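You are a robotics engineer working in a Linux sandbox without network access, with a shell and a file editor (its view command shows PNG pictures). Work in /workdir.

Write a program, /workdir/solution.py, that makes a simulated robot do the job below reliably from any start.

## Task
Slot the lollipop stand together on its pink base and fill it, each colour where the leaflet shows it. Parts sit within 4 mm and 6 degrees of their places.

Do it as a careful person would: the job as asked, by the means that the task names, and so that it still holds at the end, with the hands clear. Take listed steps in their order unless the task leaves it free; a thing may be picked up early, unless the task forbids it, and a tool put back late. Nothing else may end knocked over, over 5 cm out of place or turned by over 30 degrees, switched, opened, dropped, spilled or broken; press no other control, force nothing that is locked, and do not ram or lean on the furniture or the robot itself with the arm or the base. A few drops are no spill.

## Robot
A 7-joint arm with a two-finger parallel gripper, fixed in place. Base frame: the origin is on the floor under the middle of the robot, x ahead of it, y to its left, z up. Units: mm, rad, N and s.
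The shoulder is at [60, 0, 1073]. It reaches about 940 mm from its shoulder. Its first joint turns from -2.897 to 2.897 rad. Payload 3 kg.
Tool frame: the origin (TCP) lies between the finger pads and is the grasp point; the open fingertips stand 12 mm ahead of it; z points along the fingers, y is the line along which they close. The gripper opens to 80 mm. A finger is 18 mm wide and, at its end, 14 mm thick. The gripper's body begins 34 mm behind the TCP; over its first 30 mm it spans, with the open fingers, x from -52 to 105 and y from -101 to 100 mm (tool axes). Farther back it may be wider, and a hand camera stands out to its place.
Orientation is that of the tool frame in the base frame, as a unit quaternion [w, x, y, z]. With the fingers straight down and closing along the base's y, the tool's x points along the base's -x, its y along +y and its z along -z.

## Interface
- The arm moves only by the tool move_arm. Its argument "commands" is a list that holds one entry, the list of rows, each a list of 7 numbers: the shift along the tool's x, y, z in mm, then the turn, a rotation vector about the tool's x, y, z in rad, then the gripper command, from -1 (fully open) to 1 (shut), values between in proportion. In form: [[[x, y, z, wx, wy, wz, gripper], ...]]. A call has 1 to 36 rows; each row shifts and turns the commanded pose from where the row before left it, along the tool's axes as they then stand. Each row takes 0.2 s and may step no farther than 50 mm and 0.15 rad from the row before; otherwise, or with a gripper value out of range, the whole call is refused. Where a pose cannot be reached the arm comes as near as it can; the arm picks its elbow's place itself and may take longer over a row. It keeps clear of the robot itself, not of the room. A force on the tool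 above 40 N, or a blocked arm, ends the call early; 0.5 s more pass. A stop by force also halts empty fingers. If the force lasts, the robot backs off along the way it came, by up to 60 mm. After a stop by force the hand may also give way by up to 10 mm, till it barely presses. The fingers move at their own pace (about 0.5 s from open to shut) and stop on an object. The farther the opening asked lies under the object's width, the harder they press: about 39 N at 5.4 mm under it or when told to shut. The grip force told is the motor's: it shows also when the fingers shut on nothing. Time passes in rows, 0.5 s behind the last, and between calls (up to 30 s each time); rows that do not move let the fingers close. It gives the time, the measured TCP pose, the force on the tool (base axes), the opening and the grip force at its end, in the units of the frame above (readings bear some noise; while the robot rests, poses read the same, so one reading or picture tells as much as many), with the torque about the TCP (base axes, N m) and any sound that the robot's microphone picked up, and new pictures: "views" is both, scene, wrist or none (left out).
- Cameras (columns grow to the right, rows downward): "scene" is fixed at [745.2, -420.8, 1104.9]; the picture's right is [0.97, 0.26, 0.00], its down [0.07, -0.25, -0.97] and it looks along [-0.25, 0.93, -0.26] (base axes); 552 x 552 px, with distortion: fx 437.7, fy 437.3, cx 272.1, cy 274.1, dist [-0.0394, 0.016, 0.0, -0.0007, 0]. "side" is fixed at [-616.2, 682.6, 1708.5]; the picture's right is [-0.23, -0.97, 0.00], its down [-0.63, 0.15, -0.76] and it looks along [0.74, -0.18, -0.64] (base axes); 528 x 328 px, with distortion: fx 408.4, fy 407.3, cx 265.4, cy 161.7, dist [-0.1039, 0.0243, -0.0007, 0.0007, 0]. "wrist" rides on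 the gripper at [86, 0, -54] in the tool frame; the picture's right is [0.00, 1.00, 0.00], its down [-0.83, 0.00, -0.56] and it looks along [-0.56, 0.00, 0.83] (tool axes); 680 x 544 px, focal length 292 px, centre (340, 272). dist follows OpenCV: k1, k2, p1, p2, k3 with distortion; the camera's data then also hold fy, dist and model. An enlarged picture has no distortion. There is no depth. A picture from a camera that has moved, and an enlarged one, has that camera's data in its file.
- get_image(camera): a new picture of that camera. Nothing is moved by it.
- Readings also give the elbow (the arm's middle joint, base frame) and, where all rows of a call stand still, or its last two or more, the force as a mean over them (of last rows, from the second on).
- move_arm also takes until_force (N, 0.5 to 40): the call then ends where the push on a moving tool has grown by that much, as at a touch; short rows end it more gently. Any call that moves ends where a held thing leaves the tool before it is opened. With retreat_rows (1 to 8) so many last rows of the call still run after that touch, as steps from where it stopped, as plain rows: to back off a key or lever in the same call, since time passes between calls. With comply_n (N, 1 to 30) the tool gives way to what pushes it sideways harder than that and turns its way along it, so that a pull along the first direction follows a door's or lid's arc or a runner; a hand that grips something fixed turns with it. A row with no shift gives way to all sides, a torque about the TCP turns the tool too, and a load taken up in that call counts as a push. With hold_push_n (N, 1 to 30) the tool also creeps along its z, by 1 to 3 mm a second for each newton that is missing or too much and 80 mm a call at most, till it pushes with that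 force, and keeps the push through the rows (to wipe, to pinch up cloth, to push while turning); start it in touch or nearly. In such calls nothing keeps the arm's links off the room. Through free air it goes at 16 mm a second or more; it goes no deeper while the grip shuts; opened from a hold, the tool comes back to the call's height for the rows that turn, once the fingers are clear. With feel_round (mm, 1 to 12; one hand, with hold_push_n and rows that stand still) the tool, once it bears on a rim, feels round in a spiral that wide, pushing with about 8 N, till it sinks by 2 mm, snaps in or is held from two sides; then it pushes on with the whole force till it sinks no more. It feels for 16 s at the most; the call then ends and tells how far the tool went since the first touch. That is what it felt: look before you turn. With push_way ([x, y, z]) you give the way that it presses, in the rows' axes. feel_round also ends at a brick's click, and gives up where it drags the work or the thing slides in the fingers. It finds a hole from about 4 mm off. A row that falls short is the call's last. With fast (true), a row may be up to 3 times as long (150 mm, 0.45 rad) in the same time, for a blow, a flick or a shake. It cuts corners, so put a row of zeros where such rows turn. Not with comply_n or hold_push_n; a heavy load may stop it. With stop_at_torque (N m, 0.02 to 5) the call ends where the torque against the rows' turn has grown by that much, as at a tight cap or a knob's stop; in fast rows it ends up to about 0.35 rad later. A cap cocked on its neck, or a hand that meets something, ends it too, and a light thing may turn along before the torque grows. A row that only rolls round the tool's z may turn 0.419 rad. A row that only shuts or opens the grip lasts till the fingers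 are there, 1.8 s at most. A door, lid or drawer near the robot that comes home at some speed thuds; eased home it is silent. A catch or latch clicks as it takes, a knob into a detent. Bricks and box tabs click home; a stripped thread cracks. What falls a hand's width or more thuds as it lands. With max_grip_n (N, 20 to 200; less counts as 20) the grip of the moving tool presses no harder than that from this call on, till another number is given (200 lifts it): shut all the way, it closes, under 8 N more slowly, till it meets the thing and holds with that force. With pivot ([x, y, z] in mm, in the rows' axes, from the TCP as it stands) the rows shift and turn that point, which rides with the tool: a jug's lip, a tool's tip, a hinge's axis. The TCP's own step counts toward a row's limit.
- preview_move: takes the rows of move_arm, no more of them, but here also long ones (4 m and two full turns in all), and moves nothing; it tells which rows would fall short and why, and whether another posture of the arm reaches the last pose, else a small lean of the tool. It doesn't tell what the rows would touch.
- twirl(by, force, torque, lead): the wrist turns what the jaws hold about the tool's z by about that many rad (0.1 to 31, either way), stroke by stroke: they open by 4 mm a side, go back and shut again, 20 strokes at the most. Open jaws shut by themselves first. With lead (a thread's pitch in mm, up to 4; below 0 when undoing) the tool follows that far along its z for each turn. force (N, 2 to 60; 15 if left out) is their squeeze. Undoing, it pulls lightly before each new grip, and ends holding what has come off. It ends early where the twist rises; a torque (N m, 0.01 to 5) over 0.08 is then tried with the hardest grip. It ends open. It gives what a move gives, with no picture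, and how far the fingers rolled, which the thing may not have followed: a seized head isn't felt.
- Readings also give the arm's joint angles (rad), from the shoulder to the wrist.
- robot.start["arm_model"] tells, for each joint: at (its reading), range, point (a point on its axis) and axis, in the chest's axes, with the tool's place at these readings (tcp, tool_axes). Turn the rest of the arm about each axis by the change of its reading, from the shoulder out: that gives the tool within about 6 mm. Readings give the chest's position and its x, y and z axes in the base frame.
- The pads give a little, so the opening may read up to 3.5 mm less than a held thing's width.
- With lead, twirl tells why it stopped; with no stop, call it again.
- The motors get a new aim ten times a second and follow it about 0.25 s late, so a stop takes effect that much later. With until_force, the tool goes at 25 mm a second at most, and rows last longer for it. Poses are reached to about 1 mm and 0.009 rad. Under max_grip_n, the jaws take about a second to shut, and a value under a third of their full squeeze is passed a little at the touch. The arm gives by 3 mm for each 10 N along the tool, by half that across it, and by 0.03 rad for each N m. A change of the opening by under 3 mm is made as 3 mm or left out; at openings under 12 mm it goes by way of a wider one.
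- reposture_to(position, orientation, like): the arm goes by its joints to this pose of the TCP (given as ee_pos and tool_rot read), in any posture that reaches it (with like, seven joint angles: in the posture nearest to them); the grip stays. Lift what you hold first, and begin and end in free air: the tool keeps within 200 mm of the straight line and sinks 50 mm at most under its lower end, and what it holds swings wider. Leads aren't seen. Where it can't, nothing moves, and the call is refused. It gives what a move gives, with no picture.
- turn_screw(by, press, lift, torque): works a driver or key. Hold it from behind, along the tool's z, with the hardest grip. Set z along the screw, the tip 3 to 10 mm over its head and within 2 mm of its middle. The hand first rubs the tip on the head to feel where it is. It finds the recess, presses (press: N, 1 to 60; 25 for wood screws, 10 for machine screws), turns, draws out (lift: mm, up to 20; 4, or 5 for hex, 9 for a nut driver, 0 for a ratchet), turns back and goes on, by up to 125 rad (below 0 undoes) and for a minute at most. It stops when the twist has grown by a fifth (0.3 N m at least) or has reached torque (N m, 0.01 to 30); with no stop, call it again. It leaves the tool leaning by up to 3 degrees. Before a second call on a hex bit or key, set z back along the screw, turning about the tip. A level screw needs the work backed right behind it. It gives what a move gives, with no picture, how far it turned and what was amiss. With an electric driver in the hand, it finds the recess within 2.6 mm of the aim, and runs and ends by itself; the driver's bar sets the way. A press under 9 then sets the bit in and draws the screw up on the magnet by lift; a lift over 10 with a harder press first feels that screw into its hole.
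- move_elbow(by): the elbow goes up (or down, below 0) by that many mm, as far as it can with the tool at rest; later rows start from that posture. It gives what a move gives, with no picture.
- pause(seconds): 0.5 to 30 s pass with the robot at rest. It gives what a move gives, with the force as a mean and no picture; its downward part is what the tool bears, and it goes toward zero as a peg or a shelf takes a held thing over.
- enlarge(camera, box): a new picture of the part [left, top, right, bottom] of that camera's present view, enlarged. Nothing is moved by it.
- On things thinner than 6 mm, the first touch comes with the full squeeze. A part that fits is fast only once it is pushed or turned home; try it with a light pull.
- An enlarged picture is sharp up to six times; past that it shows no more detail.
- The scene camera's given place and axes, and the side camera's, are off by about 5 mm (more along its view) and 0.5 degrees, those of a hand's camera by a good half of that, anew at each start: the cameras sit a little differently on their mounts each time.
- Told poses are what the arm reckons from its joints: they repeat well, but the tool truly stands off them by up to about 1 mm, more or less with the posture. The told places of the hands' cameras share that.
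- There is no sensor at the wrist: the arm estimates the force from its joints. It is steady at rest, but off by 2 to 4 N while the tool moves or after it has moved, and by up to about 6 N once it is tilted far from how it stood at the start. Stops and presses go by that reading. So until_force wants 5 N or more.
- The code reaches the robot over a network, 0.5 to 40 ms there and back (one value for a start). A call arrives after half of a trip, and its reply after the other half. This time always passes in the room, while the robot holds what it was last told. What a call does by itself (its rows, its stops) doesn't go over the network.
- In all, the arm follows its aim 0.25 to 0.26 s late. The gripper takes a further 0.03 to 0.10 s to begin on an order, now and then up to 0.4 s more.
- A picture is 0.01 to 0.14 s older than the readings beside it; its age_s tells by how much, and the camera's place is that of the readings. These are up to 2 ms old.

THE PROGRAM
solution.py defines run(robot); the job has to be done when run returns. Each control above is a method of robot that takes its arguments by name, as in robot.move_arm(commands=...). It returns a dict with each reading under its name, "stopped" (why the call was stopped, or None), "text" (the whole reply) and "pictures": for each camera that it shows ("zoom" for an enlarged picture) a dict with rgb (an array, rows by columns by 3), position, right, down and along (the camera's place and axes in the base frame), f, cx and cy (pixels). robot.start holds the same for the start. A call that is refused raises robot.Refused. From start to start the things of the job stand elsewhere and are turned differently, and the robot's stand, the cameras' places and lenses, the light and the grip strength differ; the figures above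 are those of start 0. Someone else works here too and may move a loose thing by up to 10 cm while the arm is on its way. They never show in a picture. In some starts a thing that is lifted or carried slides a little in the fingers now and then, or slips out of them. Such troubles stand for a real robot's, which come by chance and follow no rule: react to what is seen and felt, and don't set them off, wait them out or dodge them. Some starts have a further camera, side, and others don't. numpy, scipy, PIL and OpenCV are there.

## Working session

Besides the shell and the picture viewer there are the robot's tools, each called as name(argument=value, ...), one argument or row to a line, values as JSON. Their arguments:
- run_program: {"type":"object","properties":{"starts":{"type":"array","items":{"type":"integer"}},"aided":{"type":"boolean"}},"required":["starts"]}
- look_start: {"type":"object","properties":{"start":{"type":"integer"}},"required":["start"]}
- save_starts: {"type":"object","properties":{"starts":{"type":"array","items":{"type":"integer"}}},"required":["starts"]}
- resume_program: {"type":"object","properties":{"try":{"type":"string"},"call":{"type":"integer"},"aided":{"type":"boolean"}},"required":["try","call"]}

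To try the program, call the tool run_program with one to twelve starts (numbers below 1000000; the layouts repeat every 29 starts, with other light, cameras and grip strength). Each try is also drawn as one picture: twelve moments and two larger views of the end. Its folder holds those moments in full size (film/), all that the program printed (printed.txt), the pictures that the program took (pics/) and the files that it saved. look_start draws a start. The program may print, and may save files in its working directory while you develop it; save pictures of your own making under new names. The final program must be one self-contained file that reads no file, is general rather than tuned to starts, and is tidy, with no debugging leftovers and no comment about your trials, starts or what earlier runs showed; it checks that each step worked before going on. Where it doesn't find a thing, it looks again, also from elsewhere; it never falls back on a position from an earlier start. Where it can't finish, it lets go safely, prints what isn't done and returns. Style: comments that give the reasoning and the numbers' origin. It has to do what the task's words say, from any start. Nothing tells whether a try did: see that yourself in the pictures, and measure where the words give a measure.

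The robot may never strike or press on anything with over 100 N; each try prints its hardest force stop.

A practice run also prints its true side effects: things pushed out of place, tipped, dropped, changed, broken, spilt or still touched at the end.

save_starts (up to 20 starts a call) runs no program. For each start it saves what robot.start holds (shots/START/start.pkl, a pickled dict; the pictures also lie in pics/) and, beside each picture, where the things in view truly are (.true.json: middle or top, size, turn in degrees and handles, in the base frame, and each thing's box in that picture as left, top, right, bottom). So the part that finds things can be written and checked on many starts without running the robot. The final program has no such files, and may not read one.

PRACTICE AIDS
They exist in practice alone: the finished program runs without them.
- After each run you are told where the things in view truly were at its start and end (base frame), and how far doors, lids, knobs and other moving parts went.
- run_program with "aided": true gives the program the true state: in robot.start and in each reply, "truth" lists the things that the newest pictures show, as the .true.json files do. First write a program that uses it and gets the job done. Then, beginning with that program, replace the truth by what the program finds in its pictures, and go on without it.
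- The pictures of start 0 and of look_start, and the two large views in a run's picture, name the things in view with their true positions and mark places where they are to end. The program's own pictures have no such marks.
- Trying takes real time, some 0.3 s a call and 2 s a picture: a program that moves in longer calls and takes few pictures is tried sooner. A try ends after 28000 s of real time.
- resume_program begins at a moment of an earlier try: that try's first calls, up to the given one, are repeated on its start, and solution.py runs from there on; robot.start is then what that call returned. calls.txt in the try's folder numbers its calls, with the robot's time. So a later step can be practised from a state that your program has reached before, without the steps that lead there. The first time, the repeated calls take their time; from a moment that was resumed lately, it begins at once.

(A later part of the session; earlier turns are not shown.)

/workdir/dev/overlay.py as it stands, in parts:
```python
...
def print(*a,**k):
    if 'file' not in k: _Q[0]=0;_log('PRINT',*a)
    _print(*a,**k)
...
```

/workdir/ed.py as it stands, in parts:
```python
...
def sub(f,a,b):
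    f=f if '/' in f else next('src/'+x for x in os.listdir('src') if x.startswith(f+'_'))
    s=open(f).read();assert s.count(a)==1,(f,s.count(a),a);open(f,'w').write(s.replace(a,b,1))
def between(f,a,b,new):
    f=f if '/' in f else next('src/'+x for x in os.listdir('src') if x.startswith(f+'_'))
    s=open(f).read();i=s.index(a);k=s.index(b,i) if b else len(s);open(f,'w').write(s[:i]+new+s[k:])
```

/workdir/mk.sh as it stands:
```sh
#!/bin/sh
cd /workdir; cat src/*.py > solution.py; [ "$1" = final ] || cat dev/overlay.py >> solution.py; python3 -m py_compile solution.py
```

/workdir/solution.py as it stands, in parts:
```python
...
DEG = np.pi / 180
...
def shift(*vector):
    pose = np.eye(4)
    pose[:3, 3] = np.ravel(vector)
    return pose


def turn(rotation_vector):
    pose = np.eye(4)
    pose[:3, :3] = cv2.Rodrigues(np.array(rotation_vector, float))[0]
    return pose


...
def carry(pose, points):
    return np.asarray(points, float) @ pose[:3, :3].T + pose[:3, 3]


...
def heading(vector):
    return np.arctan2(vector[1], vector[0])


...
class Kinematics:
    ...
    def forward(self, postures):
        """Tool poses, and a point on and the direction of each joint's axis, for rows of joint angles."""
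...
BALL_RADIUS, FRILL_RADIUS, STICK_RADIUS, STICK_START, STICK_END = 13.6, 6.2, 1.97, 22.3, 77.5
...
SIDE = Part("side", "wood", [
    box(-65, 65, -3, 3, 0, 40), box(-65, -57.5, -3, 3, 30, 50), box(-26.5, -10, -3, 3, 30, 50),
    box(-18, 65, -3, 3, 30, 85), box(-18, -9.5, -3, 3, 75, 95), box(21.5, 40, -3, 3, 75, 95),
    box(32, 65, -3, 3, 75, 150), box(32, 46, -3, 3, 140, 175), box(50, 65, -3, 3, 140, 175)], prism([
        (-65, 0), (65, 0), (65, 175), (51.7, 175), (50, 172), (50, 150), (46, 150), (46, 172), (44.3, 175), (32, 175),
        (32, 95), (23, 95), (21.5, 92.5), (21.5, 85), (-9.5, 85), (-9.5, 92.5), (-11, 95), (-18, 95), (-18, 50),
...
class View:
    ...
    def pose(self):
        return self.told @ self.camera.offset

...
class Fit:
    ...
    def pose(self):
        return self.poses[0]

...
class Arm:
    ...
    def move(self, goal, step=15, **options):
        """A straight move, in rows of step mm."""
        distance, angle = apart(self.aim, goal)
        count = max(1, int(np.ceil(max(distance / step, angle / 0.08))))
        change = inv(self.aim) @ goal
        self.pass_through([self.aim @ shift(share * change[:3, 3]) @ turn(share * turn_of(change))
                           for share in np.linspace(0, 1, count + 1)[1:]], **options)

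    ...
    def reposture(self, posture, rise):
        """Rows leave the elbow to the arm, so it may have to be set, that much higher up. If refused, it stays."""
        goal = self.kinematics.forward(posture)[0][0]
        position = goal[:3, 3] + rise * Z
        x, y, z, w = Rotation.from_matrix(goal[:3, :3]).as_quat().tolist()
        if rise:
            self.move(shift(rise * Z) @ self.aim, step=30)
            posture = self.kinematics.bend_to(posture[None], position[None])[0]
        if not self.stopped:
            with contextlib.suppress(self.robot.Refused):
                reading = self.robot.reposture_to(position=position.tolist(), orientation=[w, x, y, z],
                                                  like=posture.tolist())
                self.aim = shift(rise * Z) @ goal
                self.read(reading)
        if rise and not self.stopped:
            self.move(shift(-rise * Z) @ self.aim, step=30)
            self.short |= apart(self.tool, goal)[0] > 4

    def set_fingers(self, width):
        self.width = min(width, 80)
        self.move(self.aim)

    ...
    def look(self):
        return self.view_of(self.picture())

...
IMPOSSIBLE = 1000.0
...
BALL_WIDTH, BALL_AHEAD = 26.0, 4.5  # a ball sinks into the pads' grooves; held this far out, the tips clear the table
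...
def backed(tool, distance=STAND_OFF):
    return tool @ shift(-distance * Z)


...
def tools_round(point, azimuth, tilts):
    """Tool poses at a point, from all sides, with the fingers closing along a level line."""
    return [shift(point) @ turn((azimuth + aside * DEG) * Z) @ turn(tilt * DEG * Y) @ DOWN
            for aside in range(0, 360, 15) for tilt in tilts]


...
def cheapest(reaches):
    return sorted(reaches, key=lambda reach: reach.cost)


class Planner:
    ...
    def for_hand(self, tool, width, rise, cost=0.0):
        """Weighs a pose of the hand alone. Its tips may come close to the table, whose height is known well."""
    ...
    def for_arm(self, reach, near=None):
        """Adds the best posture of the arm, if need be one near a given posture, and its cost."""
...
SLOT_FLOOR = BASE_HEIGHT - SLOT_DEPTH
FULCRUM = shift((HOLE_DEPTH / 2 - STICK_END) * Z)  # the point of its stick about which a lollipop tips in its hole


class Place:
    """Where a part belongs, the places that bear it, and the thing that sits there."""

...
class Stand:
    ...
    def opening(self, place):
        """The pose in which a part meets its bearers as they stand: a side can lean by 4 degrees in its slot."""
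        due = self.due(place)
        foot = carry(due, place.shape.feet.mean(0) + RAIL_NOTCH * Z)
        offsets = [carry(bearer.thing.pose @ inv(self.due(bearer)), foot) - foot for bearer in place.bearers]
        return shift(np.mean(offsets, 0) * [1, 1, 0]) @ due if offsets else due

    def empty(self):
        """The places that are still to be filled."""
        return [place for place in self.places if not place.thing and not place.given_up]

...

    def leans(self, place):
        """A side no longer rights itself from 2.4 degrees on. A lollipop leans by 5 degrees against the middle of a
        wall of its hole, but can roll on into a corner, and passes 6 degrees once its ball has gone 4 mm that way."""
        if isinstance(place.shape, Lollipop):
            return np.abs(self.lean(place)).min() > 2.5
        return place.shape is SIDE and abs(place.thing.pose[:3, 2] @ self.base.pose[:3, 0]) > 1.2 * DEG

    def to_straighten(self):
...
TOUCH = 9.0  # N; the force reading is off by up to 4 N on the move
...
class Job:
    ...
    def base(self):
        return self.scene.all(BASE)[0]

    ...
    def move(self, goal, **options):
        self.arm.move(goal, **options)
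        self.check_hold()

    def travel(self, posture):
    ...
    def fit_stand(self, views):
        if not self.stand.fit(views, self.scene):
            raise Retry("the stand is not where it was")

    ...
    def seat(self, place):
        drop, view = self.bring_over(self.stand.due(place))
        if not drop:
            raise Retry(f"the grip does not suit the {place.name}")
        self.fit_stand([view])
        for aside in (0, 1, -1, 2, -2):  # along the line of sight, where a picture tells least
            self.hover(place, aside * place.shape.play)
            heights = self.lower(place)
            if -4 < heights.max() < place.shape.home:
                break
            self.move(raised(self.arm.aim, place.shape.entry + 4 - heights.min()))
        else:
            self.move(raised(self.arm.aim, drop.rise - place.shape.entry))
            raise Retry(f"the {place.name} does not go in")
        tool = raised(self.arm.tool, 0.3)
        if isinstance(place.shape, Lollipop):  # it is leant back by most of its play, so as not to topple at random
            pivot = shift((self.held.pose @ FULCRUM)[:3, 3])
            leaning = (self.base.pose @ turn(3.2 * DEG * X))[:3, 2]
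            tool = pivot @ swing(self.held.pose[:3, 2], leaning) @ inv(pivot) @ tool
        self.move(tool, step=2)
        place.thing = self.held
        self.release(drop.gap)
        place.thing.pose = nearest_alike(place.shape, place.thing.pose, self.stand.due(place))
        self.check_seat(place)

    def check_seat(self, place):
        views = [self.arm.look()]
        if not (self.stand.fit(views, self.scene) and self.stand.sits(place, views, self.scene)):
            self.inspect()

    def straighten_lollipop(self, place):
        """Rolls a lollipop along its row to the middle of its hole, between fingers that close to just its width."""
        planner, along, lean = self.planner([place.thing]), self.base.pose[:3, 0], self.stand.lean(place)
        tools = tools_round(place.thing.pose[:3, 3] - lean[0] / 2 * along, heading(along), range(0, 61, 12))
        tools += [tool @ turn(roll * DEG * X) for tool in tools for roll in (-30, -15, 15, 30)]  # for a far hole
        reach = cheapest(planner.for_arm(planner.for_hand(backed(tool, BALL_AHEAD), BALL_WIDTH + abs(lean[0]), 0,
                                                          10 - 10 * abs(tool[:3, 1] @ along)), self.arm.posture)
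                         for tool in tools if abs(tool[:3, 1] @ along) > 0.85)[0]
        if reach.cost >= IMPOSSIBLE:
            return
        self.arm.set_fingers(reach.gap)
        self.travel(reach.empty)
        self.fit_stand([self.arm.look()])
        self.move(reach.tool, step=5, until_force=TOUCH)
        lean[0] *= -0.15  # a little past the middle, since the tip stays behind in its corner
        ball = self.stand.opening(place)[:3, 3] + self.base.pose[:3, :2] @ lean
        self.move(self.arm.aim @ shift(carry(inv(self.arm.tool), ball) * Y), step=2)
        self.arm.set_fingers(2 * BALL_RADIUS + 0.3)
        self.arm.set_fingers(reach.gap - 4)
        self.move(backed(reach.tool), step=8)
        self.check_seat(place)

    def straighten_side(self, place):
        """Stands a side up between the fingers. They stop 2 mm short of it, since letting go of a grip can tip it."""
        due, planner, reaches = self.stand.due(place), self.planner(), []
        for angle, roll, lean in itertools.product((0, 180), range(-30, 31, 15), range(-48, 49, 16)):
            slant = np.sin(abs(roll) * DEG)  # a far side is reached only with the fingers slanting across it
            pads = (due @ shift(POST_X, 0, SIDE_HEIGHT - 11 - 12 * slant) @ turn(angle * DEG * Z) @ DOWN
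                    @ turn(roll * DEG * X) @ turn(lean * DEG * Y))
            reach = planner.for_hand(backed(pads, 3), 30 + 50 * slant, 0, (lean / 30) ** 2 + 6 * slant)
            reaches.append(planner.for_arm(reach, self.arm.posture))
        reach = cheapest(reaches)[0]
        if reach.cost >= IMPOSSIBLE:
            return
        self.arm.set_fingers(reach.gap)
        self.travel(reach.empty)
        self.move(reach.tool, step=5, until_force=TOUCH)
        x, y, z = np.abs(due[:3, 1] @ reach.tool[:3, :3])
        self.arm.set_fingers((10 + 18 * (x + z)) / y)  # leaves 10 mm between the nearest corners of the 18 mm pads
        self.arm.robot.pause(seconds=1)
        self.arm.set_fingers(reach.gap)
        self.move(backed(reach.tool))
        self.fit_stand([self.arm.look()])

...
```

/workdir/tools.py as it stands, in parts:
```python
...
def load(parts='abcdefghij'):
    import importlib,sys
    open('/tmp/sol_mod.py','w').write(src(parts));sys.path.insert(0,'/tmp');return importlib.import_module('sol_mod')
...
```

```bash
cd /workdir && cat > dev/flips.py <<'E'
import glob,pickle,sys,numpy as np
np.set_printoptions(precision=1,suppress=True,linewidth=220,sign='+',floatmode='fixed')
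for d in sorted(sum((glob.glob(f'/workdir/runs/{p}*') for p in sys.argv[1:]),[])):
    prev=None
    for f in sorted(glob.glob(d+'/v*.pkl')):
        D=pickle.load(open(f,'rb')); held=[t for t in D['things'] if t[2]]
        if prev and not held:
            (n,p,_),P=prev
            if 'lolli' in n and p[2,2]>.98 and p[2,3]>850:
                B=[t[1] for t in D['things'] if t[0]=='base'][0]; R=B[:3,:3]
                def tr(T):
                    b=[t for t in T if t['name']=='stand base']; 
                    t=min((t for t in T if n in t['name']),key=lambda t:np.linalg.norm(t['centre']-p[:3,3]))
                    q=(t['centre']-(np.array(b[0]['centre']) if b else B[:3,3]))@R
                    return q[:2]-[56*round(q[0]/56),6 if t['centre'][2]>860 else -42],t['tilt'],t['centre'][2]
                q=(p[:3,3]-B[:3,3])@R; a=tr(D['truth'])
                print(d[-4:],f[-8:-4],'%+d%s'%(round(q[0]/56),'b' if p[2,3]>890 else 'f'),'z',P['tool'][:3,2]@R,'y',P['tool'][:3,1]@R,'est',np.degrees(p[:3,2]@R)[:2],'held',*tr(P['truth']),'after',*a[:2],'FLIP' if a[0][1]>0 else '')
        prev=(held[0],D) if held else None
E
python3 dev/flips.py 064
```

```text
5027 v074 +1b z [+0.3 +0.6 -0.7] y [-0.9 +0.4 +0.0] est [-0.5 -0.0] held [+1.2 +0.9] 0 881.0 after [+0.5 -2.7] 5 
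5027 v089 +0b z [+0.3 +0.7 -0.7] y [-0.9 +0.4 +0.0] est [-0.1 -0.2] held [+1.4 +0.9] 0 881.0 after [-0.0 -1.9] 5 
5027 v104 -1b z [+0.2 +0.7 -0.7] y [-1.0 +0.2 +0.0] est [+0.0 +0.1] held [+1.1 +1.1] 1 881.0 after [+0.3 -2.4] 5 
5027 v119 +1f z [+0.4 +0.7 -0.5] y [-0.6 +0.7 +0.4] est [-0.0 +0.1] held [+2.0 +0.8] 1 836.0 after [+0.6 -2.0] 5 
5027 v134 +0f z [+0.2 +0.7 -0.7] y [-1.0 +0.2 +0.0] est [+0.4 +0.5] held [+1.2 +2.3] 1 836.0 after [+0.4 -1.3] 5 
5027 v149 -1f z [+0.2 +0.7 -0.7] y [-0.9 +0.3 +0.0] est [+0.1 +0.1] held [+0.6 +1.5] 0 836.0 after [-0.1 -2.0] 5 
5030 v074 +1b z [+0.1 +0.7 -0.7] y [-1.0 +0.1 -0.0] est [-0.2 -0.3] held [+1.6 +2.0] 1 881.0 after [+1.3 +3.4] 4 FLIP
5030 v089 +0b z [+0.0 +0.7 -0.7] y [-1.0 -0.0 -0.0] est [+0.1 -0.3] held [+1.3 +1.4] 0 881.0 after [+0.5 -1.6] 5 
5030 v102 -1b z [-0.1 +0.8 -0.6] y [-0.8 +0.3 +0.5] est [+0.1 +0.3] held [+1.6 +1.6] 1 881.0 after [+0.8 -1.5] 5 
5030 v117 +1f z [-0.1 +0.9 -0.5] y [-0.9 +0.2 +0.4] est [+0.3 -0.1] held [+1.3 +1.9] 1 836.0 after [-0.1 -2.1] 5 
5030 v132 +0f z [+0.4 +0.6 -0.7] y [-0.9 +0.5 -0.0] est [+0.1 +0.1] held [+1.2 +2.6] 1 836.0 after [+0.8 -1.8] 5 
5030 v147 -1f z [+0.2 +0.7 -0.6] y [-1.0 +0.2 -0.1] est [+0.1 +0.4] held [+1.9 +3.2] 2 836.0 after [+0.9 -2.1] 5 
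5036 v094 -1b z [-0.3 +0.6 -0.7] y [-0.9 -0.4 +0.0] est [+0.1 -0.0] held [-0.3 +1.1] 0 881.0 after [-0.2 -1.7] 5 
5036 v109 +0b z [-0.3 +0.7 -0.7] y [-0.9 -0.4 -0.0] est [+0.2 -0.6] held [-0.4 +1.3] 1 881.0 after [-0.3 -1.6] 5 
5036 v124 +1b z [-0.3 +0.6 -0.7] y [-0.9 -0.5 +0.0] est [+0.1 -0.4] held [-0.6 +2.6] 1 881.0 after [+1.0 -1.6] 5 
5036 v139 -1f z [+0.1 +0.7 -0.7] y [-1.0 +0.2 -0.0] est [-0.2 +0.1] held [+0.8 +3.3] 2 836.0 after [+0.3 -1.7] 5 
5036 v154 +0f z [-0.3 +0.6 -0.7] y [-0.9 -0.5 -0.0] est [+0.2 -0.4] held [-0.3 +2.6] 1 836.0 after [+1.3 -1.6] 5 
5036 v169 +1f z [-0.4 +0.7 -0.6] y [-0.8 -0.5 -0.0] est [-0.6 +0.5] held [-0.3 +2.4] 1 836.0 after [+1.3 -1.8] 5 
5041 v067 +1b z [-0.3 +0.7 -0.7] y [-0.9 -0.3 +0.0] est [-0.1 -0.2] held [-0.6 +2.8] 1 881.0 after [-0.4 -1.5] 5 
5041 v082 +0b z [-0.2 +0.7 -0.7] y [-0.8 -0.5 -0.2] est [+0.0 +0.1] held [-0.4 +2.6] 1 881.0 after [-0.2 -1.6] 5 
5041 v097 -1b z [+0.3 +0.8 -0.6] y [-0.8 +0.5 +0.3] est [+0.0 -0.3] held [+1.7 +2.2] 1 881.0 after [+1.2 -1.4] 5 
5041 v112 +1f z [-0.4 +0.7 -0.6] y [-0.9 -0.5 +0.0] est [+0.0 -0.4] held [-0.6 +2.0] 1 836.0 after [-0.5 -2.2] 5 
5041 v139 +0f z [+0.3 +0.6 -0.7] y [-0.9 +0.5 +0.0] est [+0.1 -0.2] held [+1.5 +1.9] 1 836.0 after [+1.0 -1.7] 5 
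5041 v154 -1f z [+0.4 +0.7 -0.5] y [-0.6 +0.7 +0.5] est [-0.2 -0.7] held [+1.7 +1.3] 0 836.0 after [+1.8 -1.5] 5 
5043 v065 +1b z [+0.1 +0.7 -0.7] y [-0.9 +0.4 +0.3] est [-0.6 -0.3] held [+0.9 +2.1] 0 881.0 after [+0.3 -2.3] 5 
5043 v080 +0b z [+0.3 +0.6 -0.7] y [-0.9 +0.4 -0.0] est [-0.2 -0.0] held [+1.5 +1.7] 0 881.0 after [+0.7 -1.4] 5 
5043 v095 -1b z [+0.4 +0.6 -0.7] y [-0.9 +0.4 -0.3] est [-0.2 +0.2] held [+1.1 +2.9] 1 881.0 after [-0.3 -1.0] 5 
5043 v110 +1f z [+0.1 +0.8 -0.5] y [-0.9 -0.1 -0.4] est [+0.1 -0.7] held [+1.5 +2.0] 0 836.0 after [+0.1 -1.9] 5 
5043 v125 +0f z [+0.1 +0.7 -0.7] y [-1.0 +0.2 +0.0] est [+0.1 -0.4] held [+2.0 +2.6] 0 836.0 after [+0.6 -1.3] 5 
5043 v140 -1f z [+0.2 +0.7 -0.7] y [-0.9 +0.3 -0.0] est [-0.3 -0.1] held [+1.7 +2.6] 1 836.0 after [+1.2 -1.9] 5 
5044 v087 +1b z [+0.2 +0.8 -0.6] y [-1.0 +0.3 -0.0] est [-0.6 -0.6] held [+1.7 +0.8] 0 881.0 after [+1.4 -2.0] 5 
5044 v102 +0b z [+0.2 +0.7 -0.7] y [-1.0 +0.3 +0.0] est [-0.1 -0.4] held [+2.6 +0.1] 0 881.0 after [+2.2 -2.7] 5 
5044 v117 -1b z [+0.3 +0.6 -0.7] y [-0.9 +0.4 -0.0] est [-0.0 +0.2] held [+1.8 +2.4] 1 881.0 after [+1.3 -1.8] 5 
5044 v132 +1f z [+0.2 +0.8 -0.6] y [-1.0 +0.3 -0.0] est [-0.1 -0.1] held [+1.8 +1.7] 1 836.0 after [+0.7 -1.7] 5 
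5044 v147 +0f z [+0.3 +0.7 -0.7] y [-0.9 +0.2 -0.2] est [+0.3 -0.3] held [+2.9 +1.0] 1 836.0 after [+1.1 -1.7] 5 
5044 v162 -1f z [+0.4 +0.7 -0.6] y [-0.7 +0.6 +0.3] est [-0.3 -0.2] held [+2.5 +0.2] 1 836.0 after [+0.7 -2.4] 5 
```

```bash
cd /workdir && sed -n 1,175p src/g_planning.py; cat ed.py; python3 - <<'E'
import pickle,numpy as np
T=pickle.load(open('/workdir/runs/064_start5041/truths.p','rb'))
last=None
for k,t in enumerate(T[108:125]):
    c=[(x['name'][0],x['centre'],x['tilt']) for x in t if 'lolli' in x['name'] and x['centre'][2] in(881,836)]
    if c!=last: print(k+109,c)
    last=c
E
```

```text
# ---------------------------------------------------------------------------------------------------------------------
# Planning grips and routes
# ---------------------------------------------------------------------------------------------------------------------

IMPOSSIBLE = 1000.0
STAND_OFF = 60.0  # the hand comes in and leaves along its fingers by this much
BALL_WIDTH, BALL_AHEAD = 26.0, 4.5  # a ball sinks into the pads' grooves; held this far out, the tips clear the table
ARM_FOOT, MAST = box(-130, 150, -100, 100, 0, 1000), box(-175, -160, 165, 180, 0, 1600)  # as the room cameras show them


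def crowding(room, least, ample):
    """A cost that grows as the room shrinks from ample to least."""
    return np.where(room < least, IMPOSSIBLE, 3 * np.clip((ample - room) / (ample - least), 0, 1) ** 2)


def raised(pose, height):
    return shift(height * Z) @ pose


def backed(tool, distance=STAND_OFF):
    return tool @ shift(-distance * Z)


def spread_over(poses, balls):
    """Centres (poses, balls, 3) and radii of balls that ride with each of the poses."""
    return carry_each(poses, balls[:, :3]), balls[:, 3]


def tools_round(point, azimuth, tilts):
    """Tool poses at a point, from all sides, with the fingers closing along a level line."""
    return [shift(point) @ turn((azimuth + aside * DEG) * Z) @ turn(tilt * DEG * Y) @ DOWN
            for aside in range(0, 360, 15) for tilt in tilts]


def keeps_off(tool, thing):
    """Whether the hand's body is clear of the thing that its fingers hold."""
    return room_round(*spread_over([tool], HAND_BALLS), thing.boxes)[0] > 4


def grips_to_fit(thing):
    """Cost, tool pose and width of each grip in which the hand camera sees what has to be slotted in."""
    if isinstance(thing.shape, Lollipop):
        # By the ball, the stick slanting towards the camera: its tip is then seen, and the hand keeps off the card.
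        stick = -thing.pose[:3, 2]
        for tool in tools_round(thing.pose[:3, 3], heading(stick), range(-54, 55, 9)):
            x, y, z = stick @ tool[:3, :3]
            slant = np.arctan2(x, z) / DEG
            if abs(y) < 0.55 and 30 < slant < 58:
                yield ((slant - 45) / 14) ** 2 + (y / 0.45) ** 2, backed(tool, BALL_AHEAD), BALL_WIDTH
        return
    if thing.shape is SIDE:  # by the two edges of its post, so that the camera faces the panel
        spots = [(cost, shift(POST_X, 0, SIDE_HEIGHT - depth) @ turn(s * np.pi / 2 * Z))
                 for s in (1, -1) for cost, depth in ((0, 26), (0.5, 17))]
        width, leans = POST_WIDTH, (0, 12, 24, 36, -12, -24)
    else:  # from above and off the middle, so that the camera looks down past the near end
        width, heights, offsets = ((RAIL_WIDTH, (15, 18), (28, 5, 50)) if thing.shape is RAIL
                                   else (CARD_THICKNESS, (CARD_HEIGHT - 26, CARD_HEIGHT - 14), (40, 60)))
        spots = [(abs(x - offsets[0]) / 30 + 0.5 * (z > heights[0]), turn(angle * Z) @ shift(-x, 0, z))
                 for x in offsets for z in heights for angle in (0, np.pi)]
        leans = (0, 12, 24, -12, -24)
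    for (cost, spot), lean in itertools.product(spots, leans):
        tool = thing.pose @ spot @ DOWN @ turn(-lean * DEG * Y)
        if keeps_off(tool, thing):
            yield cost + (lean / 30) ** 2, tool, width


def grips_to_shift(thing):
    """As above, for merely laying a thing elsewhere. Any grip on a rail will do, and any that keeps off a lollipop's
    frill. Panels have none, since they cannot stand on the table."""
    if thing.shape is RAIL:
        upright = rolled(thing.pose, -quarters_over(thing))
        width, height = (RAIL_HEIGHT, 20) if quarters_over(thing) % 2 else (RAIL_WIDTH, 16)
        for x, angle, lean in itertools.product(range(-96, 97, 24), (0, np.pi), range(-48, 49, 12)):
            tool = upright @ shift(x, 0, height) @ turn(angle * Z) @ DOWN @ turn(lean * DEG * Y)
            if keeps_off(tool, thing):
                yield abs(x) / 50 + (lean / 30) ** 2, tool, width
    if not isinstance(thing.shape, Lollipop):
        return
    stick, fingers = -thing.pose[:3, 2], finger_boxes(BALL_WIDTH) + finger_boxes(BALL_WIDTH + 14)
    frill = np.array([[*FRILL_RADIUS * level(angle)[:2], -STICK_START, 0] for angle in np.arange(0, 360, 30) * DEG]
                     + [[0, 0, -down, STICK_RADIUS] for down in range(24, 50, 3)])
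    for tool in tools_round(thing.pose[:3, 3], heading(stick), range(-48, 49, 12)):
        sideways, steepness = abs(stick @ tool[:3, 1]), -tool[2, 2]
        if sideways < 0.05:
            yield 4 + 6 * (1 - steepness), shift((STICK_START + 12) * stick) @ backed(tool, 6), 2 * STICK_RADIUS
        away = -unit(stick - (stick @ tool[:3, 1]) * tool[:3, 1])
        for aside in (0, 2, 4):  # a slanting grip holds the ball nearer to the pads' edge, and past 45 degrees poorly
            grip = shift(aside * away) @ backed(tool, BALL_AHEAD)
            if room_round(*spread_over([inv(grip) @ thing.pose], frill), fingers)[0] > 0 and keeps_off(grip, thing):
                yield 2 * sideways + 4 * (sideways > 0.75) + 3 * (1 - steepness) + aside / 2, grip, BALL_WIDTH
                break


def tools_to_push(thing, way):
    """Cost and pose of the shut fingers behind a lollipop's ball: down by the table, or just over the frill. Up there
    they also press it down and can jam it, so that is a last resort."""
    frame = shift(thing.pose[:3, 3]) @ turn(heading(way) * Z)
    stances = [(roll, pitch, -7) for roll in (0, -20, 20) for pitch in (0, -20, 20)] + [(0, 0, 5.5), (0, 20, 5.5)]
    for (roll, pitch, height), quarter, aside in itertools.product(stances, range(4), (0, -3, 3)):
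        attitude = turn(DEG * (roll * X + pitch * Y)) @ turn(quarter * np.pi / 2 * Z) @ DOWN
        ahead, _, below = np.abs(attitude[:3, :2]) @ [9, 14]  # how far the tips' corners stand out from their middle
        tool = frame @ shift(-BALL_RADIUS - 5 - ahead, aside, height + below) @ backed(attitude, 12)
        if room_round(*spread_over([tool, backed(tool, 20)], hand_balls(0)), thing.boxes).min() > 0.5:
            yield (abs(roll) + abs(pitch)) / 30 + abs(aside) / 6 + 0.3 * (quarter % 2) + 6 * (height > 0), tool


def tools_to_roll(thing, way):
    """Cost and pose of the shut fingers' tips on top of a lollipop's ball. 2 mm too low, they press with about 7 N."""
    frame = shift(thing.pose[:3, 3] + (BALL_RADIUS - 2) * Z) @ turn(heading(way) * Z)
    for quarter, overhang in itertools.product(range(4), (13, 9, 5)):  # of the tips behind the ball's middle
        ahead = (9, 14)[quarter % 2] - overhang
        yield 1 - overhang / 13, frame @ shift(ahead * X) @ turn(quarter * np.pi / 2 * Z) @ backed(DOWN, 12)


def alike_poses(shape, pose):
    """The poses in which a shape fills the same room."""
    count = 24 if isinstance(shape, Lollipop) else 1 if shape is SIDE else 2
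    return [pose @ turn(2 * np.pi * k / count * Z) for k in range(count)]


def nearest_alike(shape, pose, near):
    if isinstance(shape, Lollipop):
        return shift(pose[:3, 3]) @ swing(near[:3, 2], pose[:3, 2]) @ shift(-near[:3, 3]) @ near
    return min(alike_poses(shape, pose), key=lambda alike: apart(alike, near)[1])


class Reach(typing.NamedTuple):
    """How the hand takes or leaves a thing."""
    cost: float = IMPOSSIBLE
    tool: np.ndarray = None
    width: float = 0.0  # of the thing between the pads
    gap: float = 0.0  # of the open fingers
    rise: float = 0.0  # that lifts the thing clear of all else
    empty: np.ndarray = None  # posture from which the empty hand moves in
    laden: np.ndarray = None  # posture with the thing lifted


def cheapest(reaches):
    return sorted(reaches, key=lambda reach: reach.cost)


class Planner:
    """Plans over the scene's table, among the given things."""

    def __init__(self, kinematics, scene, things):
        self.kinematics, self.scene, self.things = kinematics, scene, things
        self.boxes, self.floor = [ARM_FOOT, MAST] + boxes_of(things), scene.table_height

    def room(self, centres, radii):
        return np.minimum(room_round(centres, radii, self.boxes), (centres[..., 2] - radii).min(1) - self.floor)

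    def rise_for(self, shape, pose):
        rises = np.arange(40, 141, 10)
        rooms = self.room(*spread_over([raised(pose, rise) for rise in rises], shape.balls))
        return rises[np.argmax(rooms >= min(20, rooms.max()))] + shape.sag

    def for_hand(self, tool, width, rise, cost=0.0):
        """Weighs a pose of the hand alone. Its tips may come close to the table, whose height is known well."""
        way = [backed(tool, distance) for distance in (0, 12, 25, 40, STAND_OFF)]
        way += [raised(tool, height) for height in np.linspace(0, rise, 5)[1:]]
        cost += crowding(self.room(*spread_over(way, HAND_BALLS)).min(), 4, 16)
        reaches = [Reach()]
        for gap, risk in ((round(width + 14), 0), (round(width + 7), 1)) if cost < IMPOSSIBLE else ():
            fingers = room_round(*spread_over(way, hand_balls(gap)[len(HAND_BALLS):]), self.boxes).min()
            tips = min(pose[2, 3] - np.abs(pose[2, :3]) @ half for pose, half, _ in moved(tool, finger_boxes(gap)))
            risk += crowding(fingers, 0.5, 7) + crowding(tips - self.floor, -1, 1.5)
            reaches.append(Reach(cost + risk, tool, width, gap, rise))
            if risk < 1:
                break
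        return cheapest(reaches)[0]

    def for_arm(self, reach, near=None):
        """Adds the best posture of the arm, if need be one near a given posture, and its cost."""
        postures = self.kinematics.postures(reach.tool) if reach.cost < IMPOSSIBLE else []
        if len(postures):
import os;os.chdir('/workdir')
def sub(f,a,b):
    f=f if '/' in f else next('src/'+x for x in os.listdir('src') if x.startswith(f+'_'))
    s=open(f).read();assert s.count(a)==1,(f,s.count(a),a);open(f,'w').write(s.replace(a,b,1))
def between(f,a,b,new):
    f=f if '/' in f else next('src/'+x for x in os.listdir('src') if x.startswith(f+'_'))
    s=open(f).read();i=s.index(a);k=s.index(b,i) if b else len(s);open(f,'w').write(s[:i]+new+s[k:])
109 [('r', [489.0, 344.0, 881.0], 5), ('g', [493.0, 274.0, 836.0], 1), ('g', [451.0, 386.0, 881.0], 5), ('y', [525.0, 305.0, 881.0], 5)]
111 [('r', [488.0, 344.0, 881.0], 5), ('g', [493.0, 274.0, 836.0], 1), ('g', [451.0, 386.0, 881.0], 5), ('y', [525.0, 305.0, 881.0], 5)]
112 [('r', [488.0, 344.0, 881.0], 5), ('g', [490.0, 271.0, 836.0], 5), ('g', [451.0, 386.0, 881.0], 5), ('y', [525.0, 305.0, 881.0], 5)]
118 [('r', [486.0, 347.0, 881.0], 7), ('g', [494.0, 278.0, 836.0], 7), ('g', [453.0, 383.0, 881.0], 7), ('y', [529.0, 310.0, 881.0], 7)]
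```

```bash
cd /workdir && python3 - <<'E'
from ed import *
# reposture: come back to where it was if refused
sub('f','''        goal = self.kinematics.forward(posture)[0][0]
        position''','''        goal, end = self.kinematics.forward(posture)[0][0], self.aim
        position''')
sub('f','''                self.aim = shift(rise * Z) @ goal
''','''                self.aim, end = shift(rise * Z) @ goal, goal
''')
sub('f','''            self.move(shift(-rise * Z) @ self.aim, step=30)
''','''            self.move(end, step=30)
''')
sub('h','''about which a lollipop tips in its hole
''','''about which a lollipop tips in its hole
# A lollipop ends against a wall of its hole, with its middle 3 mm off. The slanting hand pushes the rails to the back of
# their play, 1.2 mm off, so a lollipop is let go leaning most of the way to the front, where the two do not add up.
FULL_LEAN, FORWARD_LEAN = 5 * DEG, 3.2 * DEG
''')
between('h','''    def leans(self, place):''','''        return place.shape is SIDE and abs''','''    def leans(self, place):
        """A side no longer rights itself from 2.4 degrees on. A lollipop can tip to the back, or roll from the middle of
        the front wall towards a corner, and passes 6 degrees once its ball has gone 4 mm that way."""
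        if isinstance(place.shape, Lollipop):
            aside, behind = self.lean(place)
            return max(abs(aside), behind) > 2.5
''')
sub('i','''        if isinstance(place.shape, Lollipop):  # it is leant back by most of its play, so as not to topple at random
''','''        if isinstance(place.shape, Lollipop):  # let go upright, it would topple at random
''')
sub('i','turn(3.2 * DEG * X))[:3, 2]','turn(FORWARD_LEAN * X))[:3, 2]')
between('i','''    def straighten_lollipop(self, place):''','''    def straighten_side(''','''    def straighten_lollipop(self, place):
        """Rolls a lollipop along its row to the middle of its hole, between fingers that close to just its width.
        Only one that also has to be tipped to the front is gripped, since letting go of a grip can knock it over."""
        planner, along, lean = self.planner([place.thing]), self.base.pose[:3, 0], self.stand.lean(place)
        angle, pivot = FORWARD_LEAN + FULL_LEAN * lean[1] / np.abs(lean).max(), self.stand.opening(place) @ FULCRUM
        tipping, width = pivot @ turn(max(0, angle) * X) @ inv(pivot), BALL_WIDTH + abs(lean[0])
        reaches = []
        for tool in tools_round(place.thing.pose[:3, 3] - lean[0] / 2 * along, heading(along), range(0, 61, 12)):
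            for roll in range(-30, 31, 15):  # a far hole is reached only with the fingers slanting along the row
                grip = backed(tool @ turn(roll * DEG * X), BALL_AHEAD)
                if abs(grip[:3, 1] @ along) > 0.85:
                    cost = 10 - 10 * abs(grip[:3, 1] @ along) + planner.for_hand(tipping @ grip, width, 0).cost
                    reaches.append(planner.for_arm(planner.for_hand(grip, width, 0, cost), self.arm.posture))
        reach = cheapest(reaches)[0]
        if reach.cost >= IMPOSSIBLE:
            return
        self.arm.set_fingers(reach.gap)
        self.travel(reach.empty)
        self.fit_stand([self.arm.look()])
        self.move(reach.tool, step=5, until_force=TOUCH)
        lean[0] *= -0.15  # a little past the middle, since the tip stays behind in its corner
        ball = self.stand.opening(place)[:3, 3] + self.base.pose[:3, :2] @ lean
        self.move(self.arm.aim @ shift(carry(inv(self.arm.tool), ball) * Y), step=2)
        if angle > 0:
            self.arm.set_fingers(0)
            self.move(tipping @ self.arm.aim, step=1.5, until_force=TOUCH)
        self.arm.set_fingers((self.arm.opening if angle > 0 else 2 * BALL_RADIUS) + 0.3)
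        self.arm.set_fingers(reach.gap - 4)
        self.move(backed(tipping @ reach.tool), step=8)
        self.check_seat(place)

''')
E
./mk.sh && cat >> solution.py <<'E'

# test: leave the lollipops leaning back or sideways at seating
_seat=Job.seat
def _s(self,place):
    global FORWARD_LEAN
    FORWARD_LEAN=-3.2*DEG if len(self.stand.empty())%3 else 0.0
    try: _seat(self,place)
    finally: FORWARD_LEAN=3.2*DEG
Job.seat=_s
E
python3 -m py_compile solution.py; cat dev/roll.py | head -40
```

```text
# ==== deliberate rolling of rails ====
_NR=[0]
Job.clear_the_way=lambda s:setattr(s,"way_is_clear",True)
_fl=Job.fill
def _fill(s,p):
    global lying,RAIL_WIDTH
    if p.shape is CARD: raise Stuck('enough')
    if p.shape is RAIL and not _NR[0]:
        _NR[0]=1;t=min(s.loose(RAIL),key=lambda t:norm(t.middle-s.base.middle));ly=lying
        try:
            lying=on_end;s.lay_elsewhere(t,p)
            q=1+int(s.base.pose[0,3]>555)
            lying=lambda th,h:raised(rolled(ly(th,h),q),4*(q%2))
            gs=grips_to_shift
            def g2(th):
                for c,tool,w in gs(Thing(RAIL,rolled(th.pose,-q))): yield c,tool,(22 if q%2 else 30)
            globals()['grips_to_shift']=g2
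            s.lay_elsewhere(t,p)
        finally: lying=ly;globals()['grips_to_shift']=_GS
        _log('ROLLED',sorted({(t['centre'][2],t['tilt']) for t in s.arm.robot.get_image(camera='wrist')['truth'] if 'rail' in t['name']}))
        raise s.lost(t,'was rolled')
    _fl(s,p)
_GS=grips_to_shift
Job.fill=_fill
def print(*a,**k):
    if "file" not in k: _Q[0]=0;_log("PRINT",*a)
    else: _print(*a,**k)
```

run_program(
  starts=[5027,5041,5044,5035],
  aided=true,
)

```text
start 5027: the program ran to its end; ended at 769 s after 545 calls; force stops 0; side effects: none; picture: runs/065_start5027/film.png
truly, at the start (base frame, mm): stand base middle [452.0, 605.0, 752.0], turned 46.0 degrees; stepped side middle [122.0, 717.0, 833.0], turned -48.0 degrees; stepped side middle [208.0, 687.0, 833.0], turned 132.0 degrees; drilled rail middle [-13.0, 645.0, 751.0], turned 148.0 degrees; drilled rail middle [279.0, 384.0, 751.0], turned -13.0 degrees; header card middle [116.0, 658.0, 792.0], turned -48.0 degrees; red lollipop middle [601.0, 108.0, 748.0], turned 117.0 degrees; yellow lollipop middle [457.0, 371.0, 748.0], turned -71.0 degrees; green lollipop middle [634.0, 324.0, 748.0], turned -179.0 degrees; green lollipop middle [459.0, 412.0, 748.0], turned -42.0 degrees; red lollipop middle [744.0, 222.0, 748.0], turned -175.0 degrees; yellow lollipop middle [410.0, 199.0, 748.0], turned -100.0 degrees; drilled block middle [536.0, 273.0, 754.0], turned -51.0 degrees
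truly, at the end (base frame, mm): stand base middle [452.0, 605.0, 752.0], turned 46.0 degrees; stepped side middle [387.0, 540.0, 837.0], turned 136.0 degrees; stepped side middle [515.0, 671.0, 837.0], turned 136.0 degrees; drilled rail middle [447.0, 610.0, 841.0], turned -134.0 degrees; drilled rail middle [481.0, 577.0, 796.0], turned -134.0 degrees; header card middle [417.0, 639.0, 934.0], turned -134.0 degrees; red lollipop middle [445.0, 535.0, 836.0], turned -169.0 degrees; yellow lollipop middle [484.0, 575.0, 836.0], turned -134.0 degrees; green lollipop middle [522.0, 614.0, 836.0], turned 168.0 degrees; green lollipop middle [410.0, 568.0, 881.0], turned -104.0 degrees; red lollipop middle [448.0, 608.0, 881.0], turned -171.0 degrees; yellow lollipop middle [488.0, 648.0, 881.0], turned -176.0 degrees; leaflet middle [791.0, 434.0, 873.0], turned -52.0 degrees; drilled block middle [536.0, 273.0, 754.0], turned -51.0 degrees
t 769.1 calls 545 pics 166 cpu 114

start 5041: the program ran to its end; ended at 1175 s after 760 calls; force stops 0; side effects: none; picture: runs/065_start5041/film.png
truly, at the start (base frame, mm): stand base middle [485.0, 342.0, 752.0], turned -47.0 degrees; stepped side middle [235.0, 619.0, 833.0], turned -47.0 degrees; stepped side middle [322.0, 591.0, 833.0], turned 133.0 degrees; drilled rail middle [159.0, 472.0, 751.0], turned -79.0 degrees; drilled rail middle [393.0, 254.0, 751.0], turned -51.0 degrees; header card middle [231.0, 560.0, 792.0], turned -47.0 degrees; red lollipop middle [505.0, 85.0, 748.0], turned -67.0 degrees; yellow lollipop middle [518.0, 121.0, 748.0], turned 125.0 degrees; green lollipop middle [726.0, 1.0, 748.0], turned -168.0 degrees; green lollipop middle [690.0, 310.0, 748.0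], turned 58.0 degrees; red lollipop middle [570.0, 56.0, 748.0], turned 75.0 degrees; yellow lollipop middle [401.0, 121.0, 745.0], turned 92.0 degrees; drilled block middle [643.0, 148.0, 754.0], turned -45.0 degrees
truly, at the end (base frame, mm): stand base middle [485.0, 342.0, 752.0], turned -47.0 degrees; stepped side middle [424.0, 410.0, 837.0], turned 43.0 degrees; stepped side middle [548.0, 275.0, 837.0], turned 43.0 degrees; drilled rail middle [491.0, 347.0, 841.0], turned 133.0 degrees; drilled rail middle [455.0, 314.0, 796.0], turned 133.0 degrees; header card middle [521.0, 375.0, 934.0], turned 132.0 degrees; red lollipop middle [489.0, 345.0, 881.0], turned 104.0 degrees; yellow lollipop middle [453.0, 312.0, 836.0], turned 81.0 degrees; green lollipop middle [491.0, 271.0, 836.0], turned 177.0 degrees; green lollipop middle [451.0, 385.0, 881.0], turned 118.0 degrees; red lollipop middle [415.0, 353.0, 836.0], turned 110.0 degrees; yellow lollipop middle [527.0, 303.0, 881.0], turned 141.0 degrees; drilled block middle [643.0, 148.0, 754.0], turned -45.0 degrees; leaflet middle [824.0, 449.0, 873.0], turned -32.0 degrees
Trying again: there is no clear way
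Trying again: there is no clear way
Trying again: there is no clear way
t 1174.7 calls 760 pics 204 cpu 136

start 5044: the program ran to its end; ended at 873 s after 607 calls; force stops 0; side effects: none; picture: runs/065_start5044/film.png
truly, at the start (base frame, mm): stand base middle [528.0, 554.0, 752.0], turned -128.0 degrees; stepped side middle [294.0, 715.0, 833.0], turned -43.0 degrees; stepped side middle [383.0, 692.0, 833.0], turned 137.0 degrees; drilled rail middle [226.0, 511.0, 751.0], turned 147.0 degrees; drilled rail middle [461.0, 289.0, 751.0], turned 132.0 degrees; header card middle [293.0, 656.0, 792.0], turned -43.0 degrees; red lollipop middle [584.0, 167.0, 749.0], turned 109.0 degrees; yellow lollipop middle [659.0, 393.0, 748.0], turned 149.0 degrees; green lollipop middle [627.0, 451.0, 748.0], turned -176.0 degrees; green lollipop middle [812.0, 147.0, 748.0], turned -140.0 degrees; red lollipop middle [561.0, 400.0, 748.0], turned 136.0 degrees; yellow lollipop middle [662.0, 158.0, 748.0], turned -170.0 degrees; drilled block middle [679.0, 255.0, 754.0], turned -45.0 degrees
truly, at the end (base frame, mm): stand base middle [528.0, 554.0, 752.0], turned -128.0 degrees; stepped side middle [472.0, 482.0, 837.0], turned 142.0 degrees; stepped side middle [584.0, 628.0, 837.0], turned 142.0 degrees; drilled rail middle [523.0, 559.0, 841.0], turned 52.0 degrees; drilled rail middle [561.0, 529.0, 796.0], turned -128.0 degrees; header card middle [490.0, 584.0, 934.0], turned -128.0 degrees; red lollipop middle [530.0, 484.0, 836.0], turned -48.0 degrees; yellow lollipop middle [564.0, 528.0, 836.0], turned -170.0 degrees; green lollipop middle [491.0, 512.0, 881.0], turned -160.0 degrees; green lollipop middle [599.0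, 572.0, 836.0], turned -172.0 degrees; red lollipop middle [526.0, 558.0, 881.0], turned -128.0 degrees; yellow lollipop middle [559.0, 601.0, 881.0], turned -7.0 degrees; drilled block middle [679.0, 255.0, 754.0], turned -45.0 degrees
Trying again: the red lollipop is not where it was
t 873.2 calls 607 pics 183 cpu 137

start 5035: the program ran to its end; ended at 835 s after 572 calls; force stops 0; side effects: none; picture: runs/065_start5035/film.png
truly, at the start (base frame, mm): stand base middle [561.0, 358.0, 752.0], turned 90.0 degrees; stepped side middle [579.0, 665.0, 833.0], turned -89.0 degrees; stepped side middle [625.0, 586.0, 833.0], turned 91.0 degrees; drilled rail middle [424.0, 629.0, 751.0], turned 86.0 degrees; drilled rail middle [423.0, 389.0, 751.0], turned -87.0 degrees; header card middle [536.0, 623.0, 792.0], turned -89.0 degrees; red lollipop middle [724.0, -67.0, 748.0], turned 140.0 degrees; yellow lollipop middle [748.0, 201.0, 748.0], turned 30.0 degrees; green lollipop middle [430.0, 2.0, 748.0], turned 5.0 degrees; green lollipop middle [396.0, 224.0, 748.0], turned -33.0 degrees; red lollipop middle [468.0, 97.0, 748.0], turned -177.0 degrees; yellow lollipop middle [491.0, 209.0, 748.0], turned -64.0 degrees
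truly, at the end (base frame, mm): stand base middle [561.0, 358.0, 752.0], turned 90.0 degrees; stepped side middle [561.0, 451.0, 837.0], turned 0.0 degrees; stepped side middle [562.0, 267.0, 837.0], turned 0.0 degrees; drilled rail middle [567.0, 359.0, 841.0], turned 90.0 degrees; drilled rail middle [520.0, 359.0, 796.0], turned -90.0 degrees; header card middle [610.0, 359.0, 934.0], turned -90.0 degrees; red lollipop middle [564.0, 358.0, 881.0], turned 80.0 degrees; yellow lollipop middle [517.0, 360.0, 836.0], turned 85.0 degrees; green lollipop middle [564.0, 415.0, 881.0], turned 80.0 degrees; green lollipop middle [517.0, 303.0, 836.0], turned 162.0 degrees; red lollipop middle [516.0, 415.0, 836.0], turned 79.0 degrees; yellow lollipop middle [564.0, 303.0, 881.0], turned 112.0 degrees; drilled block middle [560.0, 100.0, 754.0], turned -90.0 degrees
t 835.1 calls 572 pics 167 cpu 122
```

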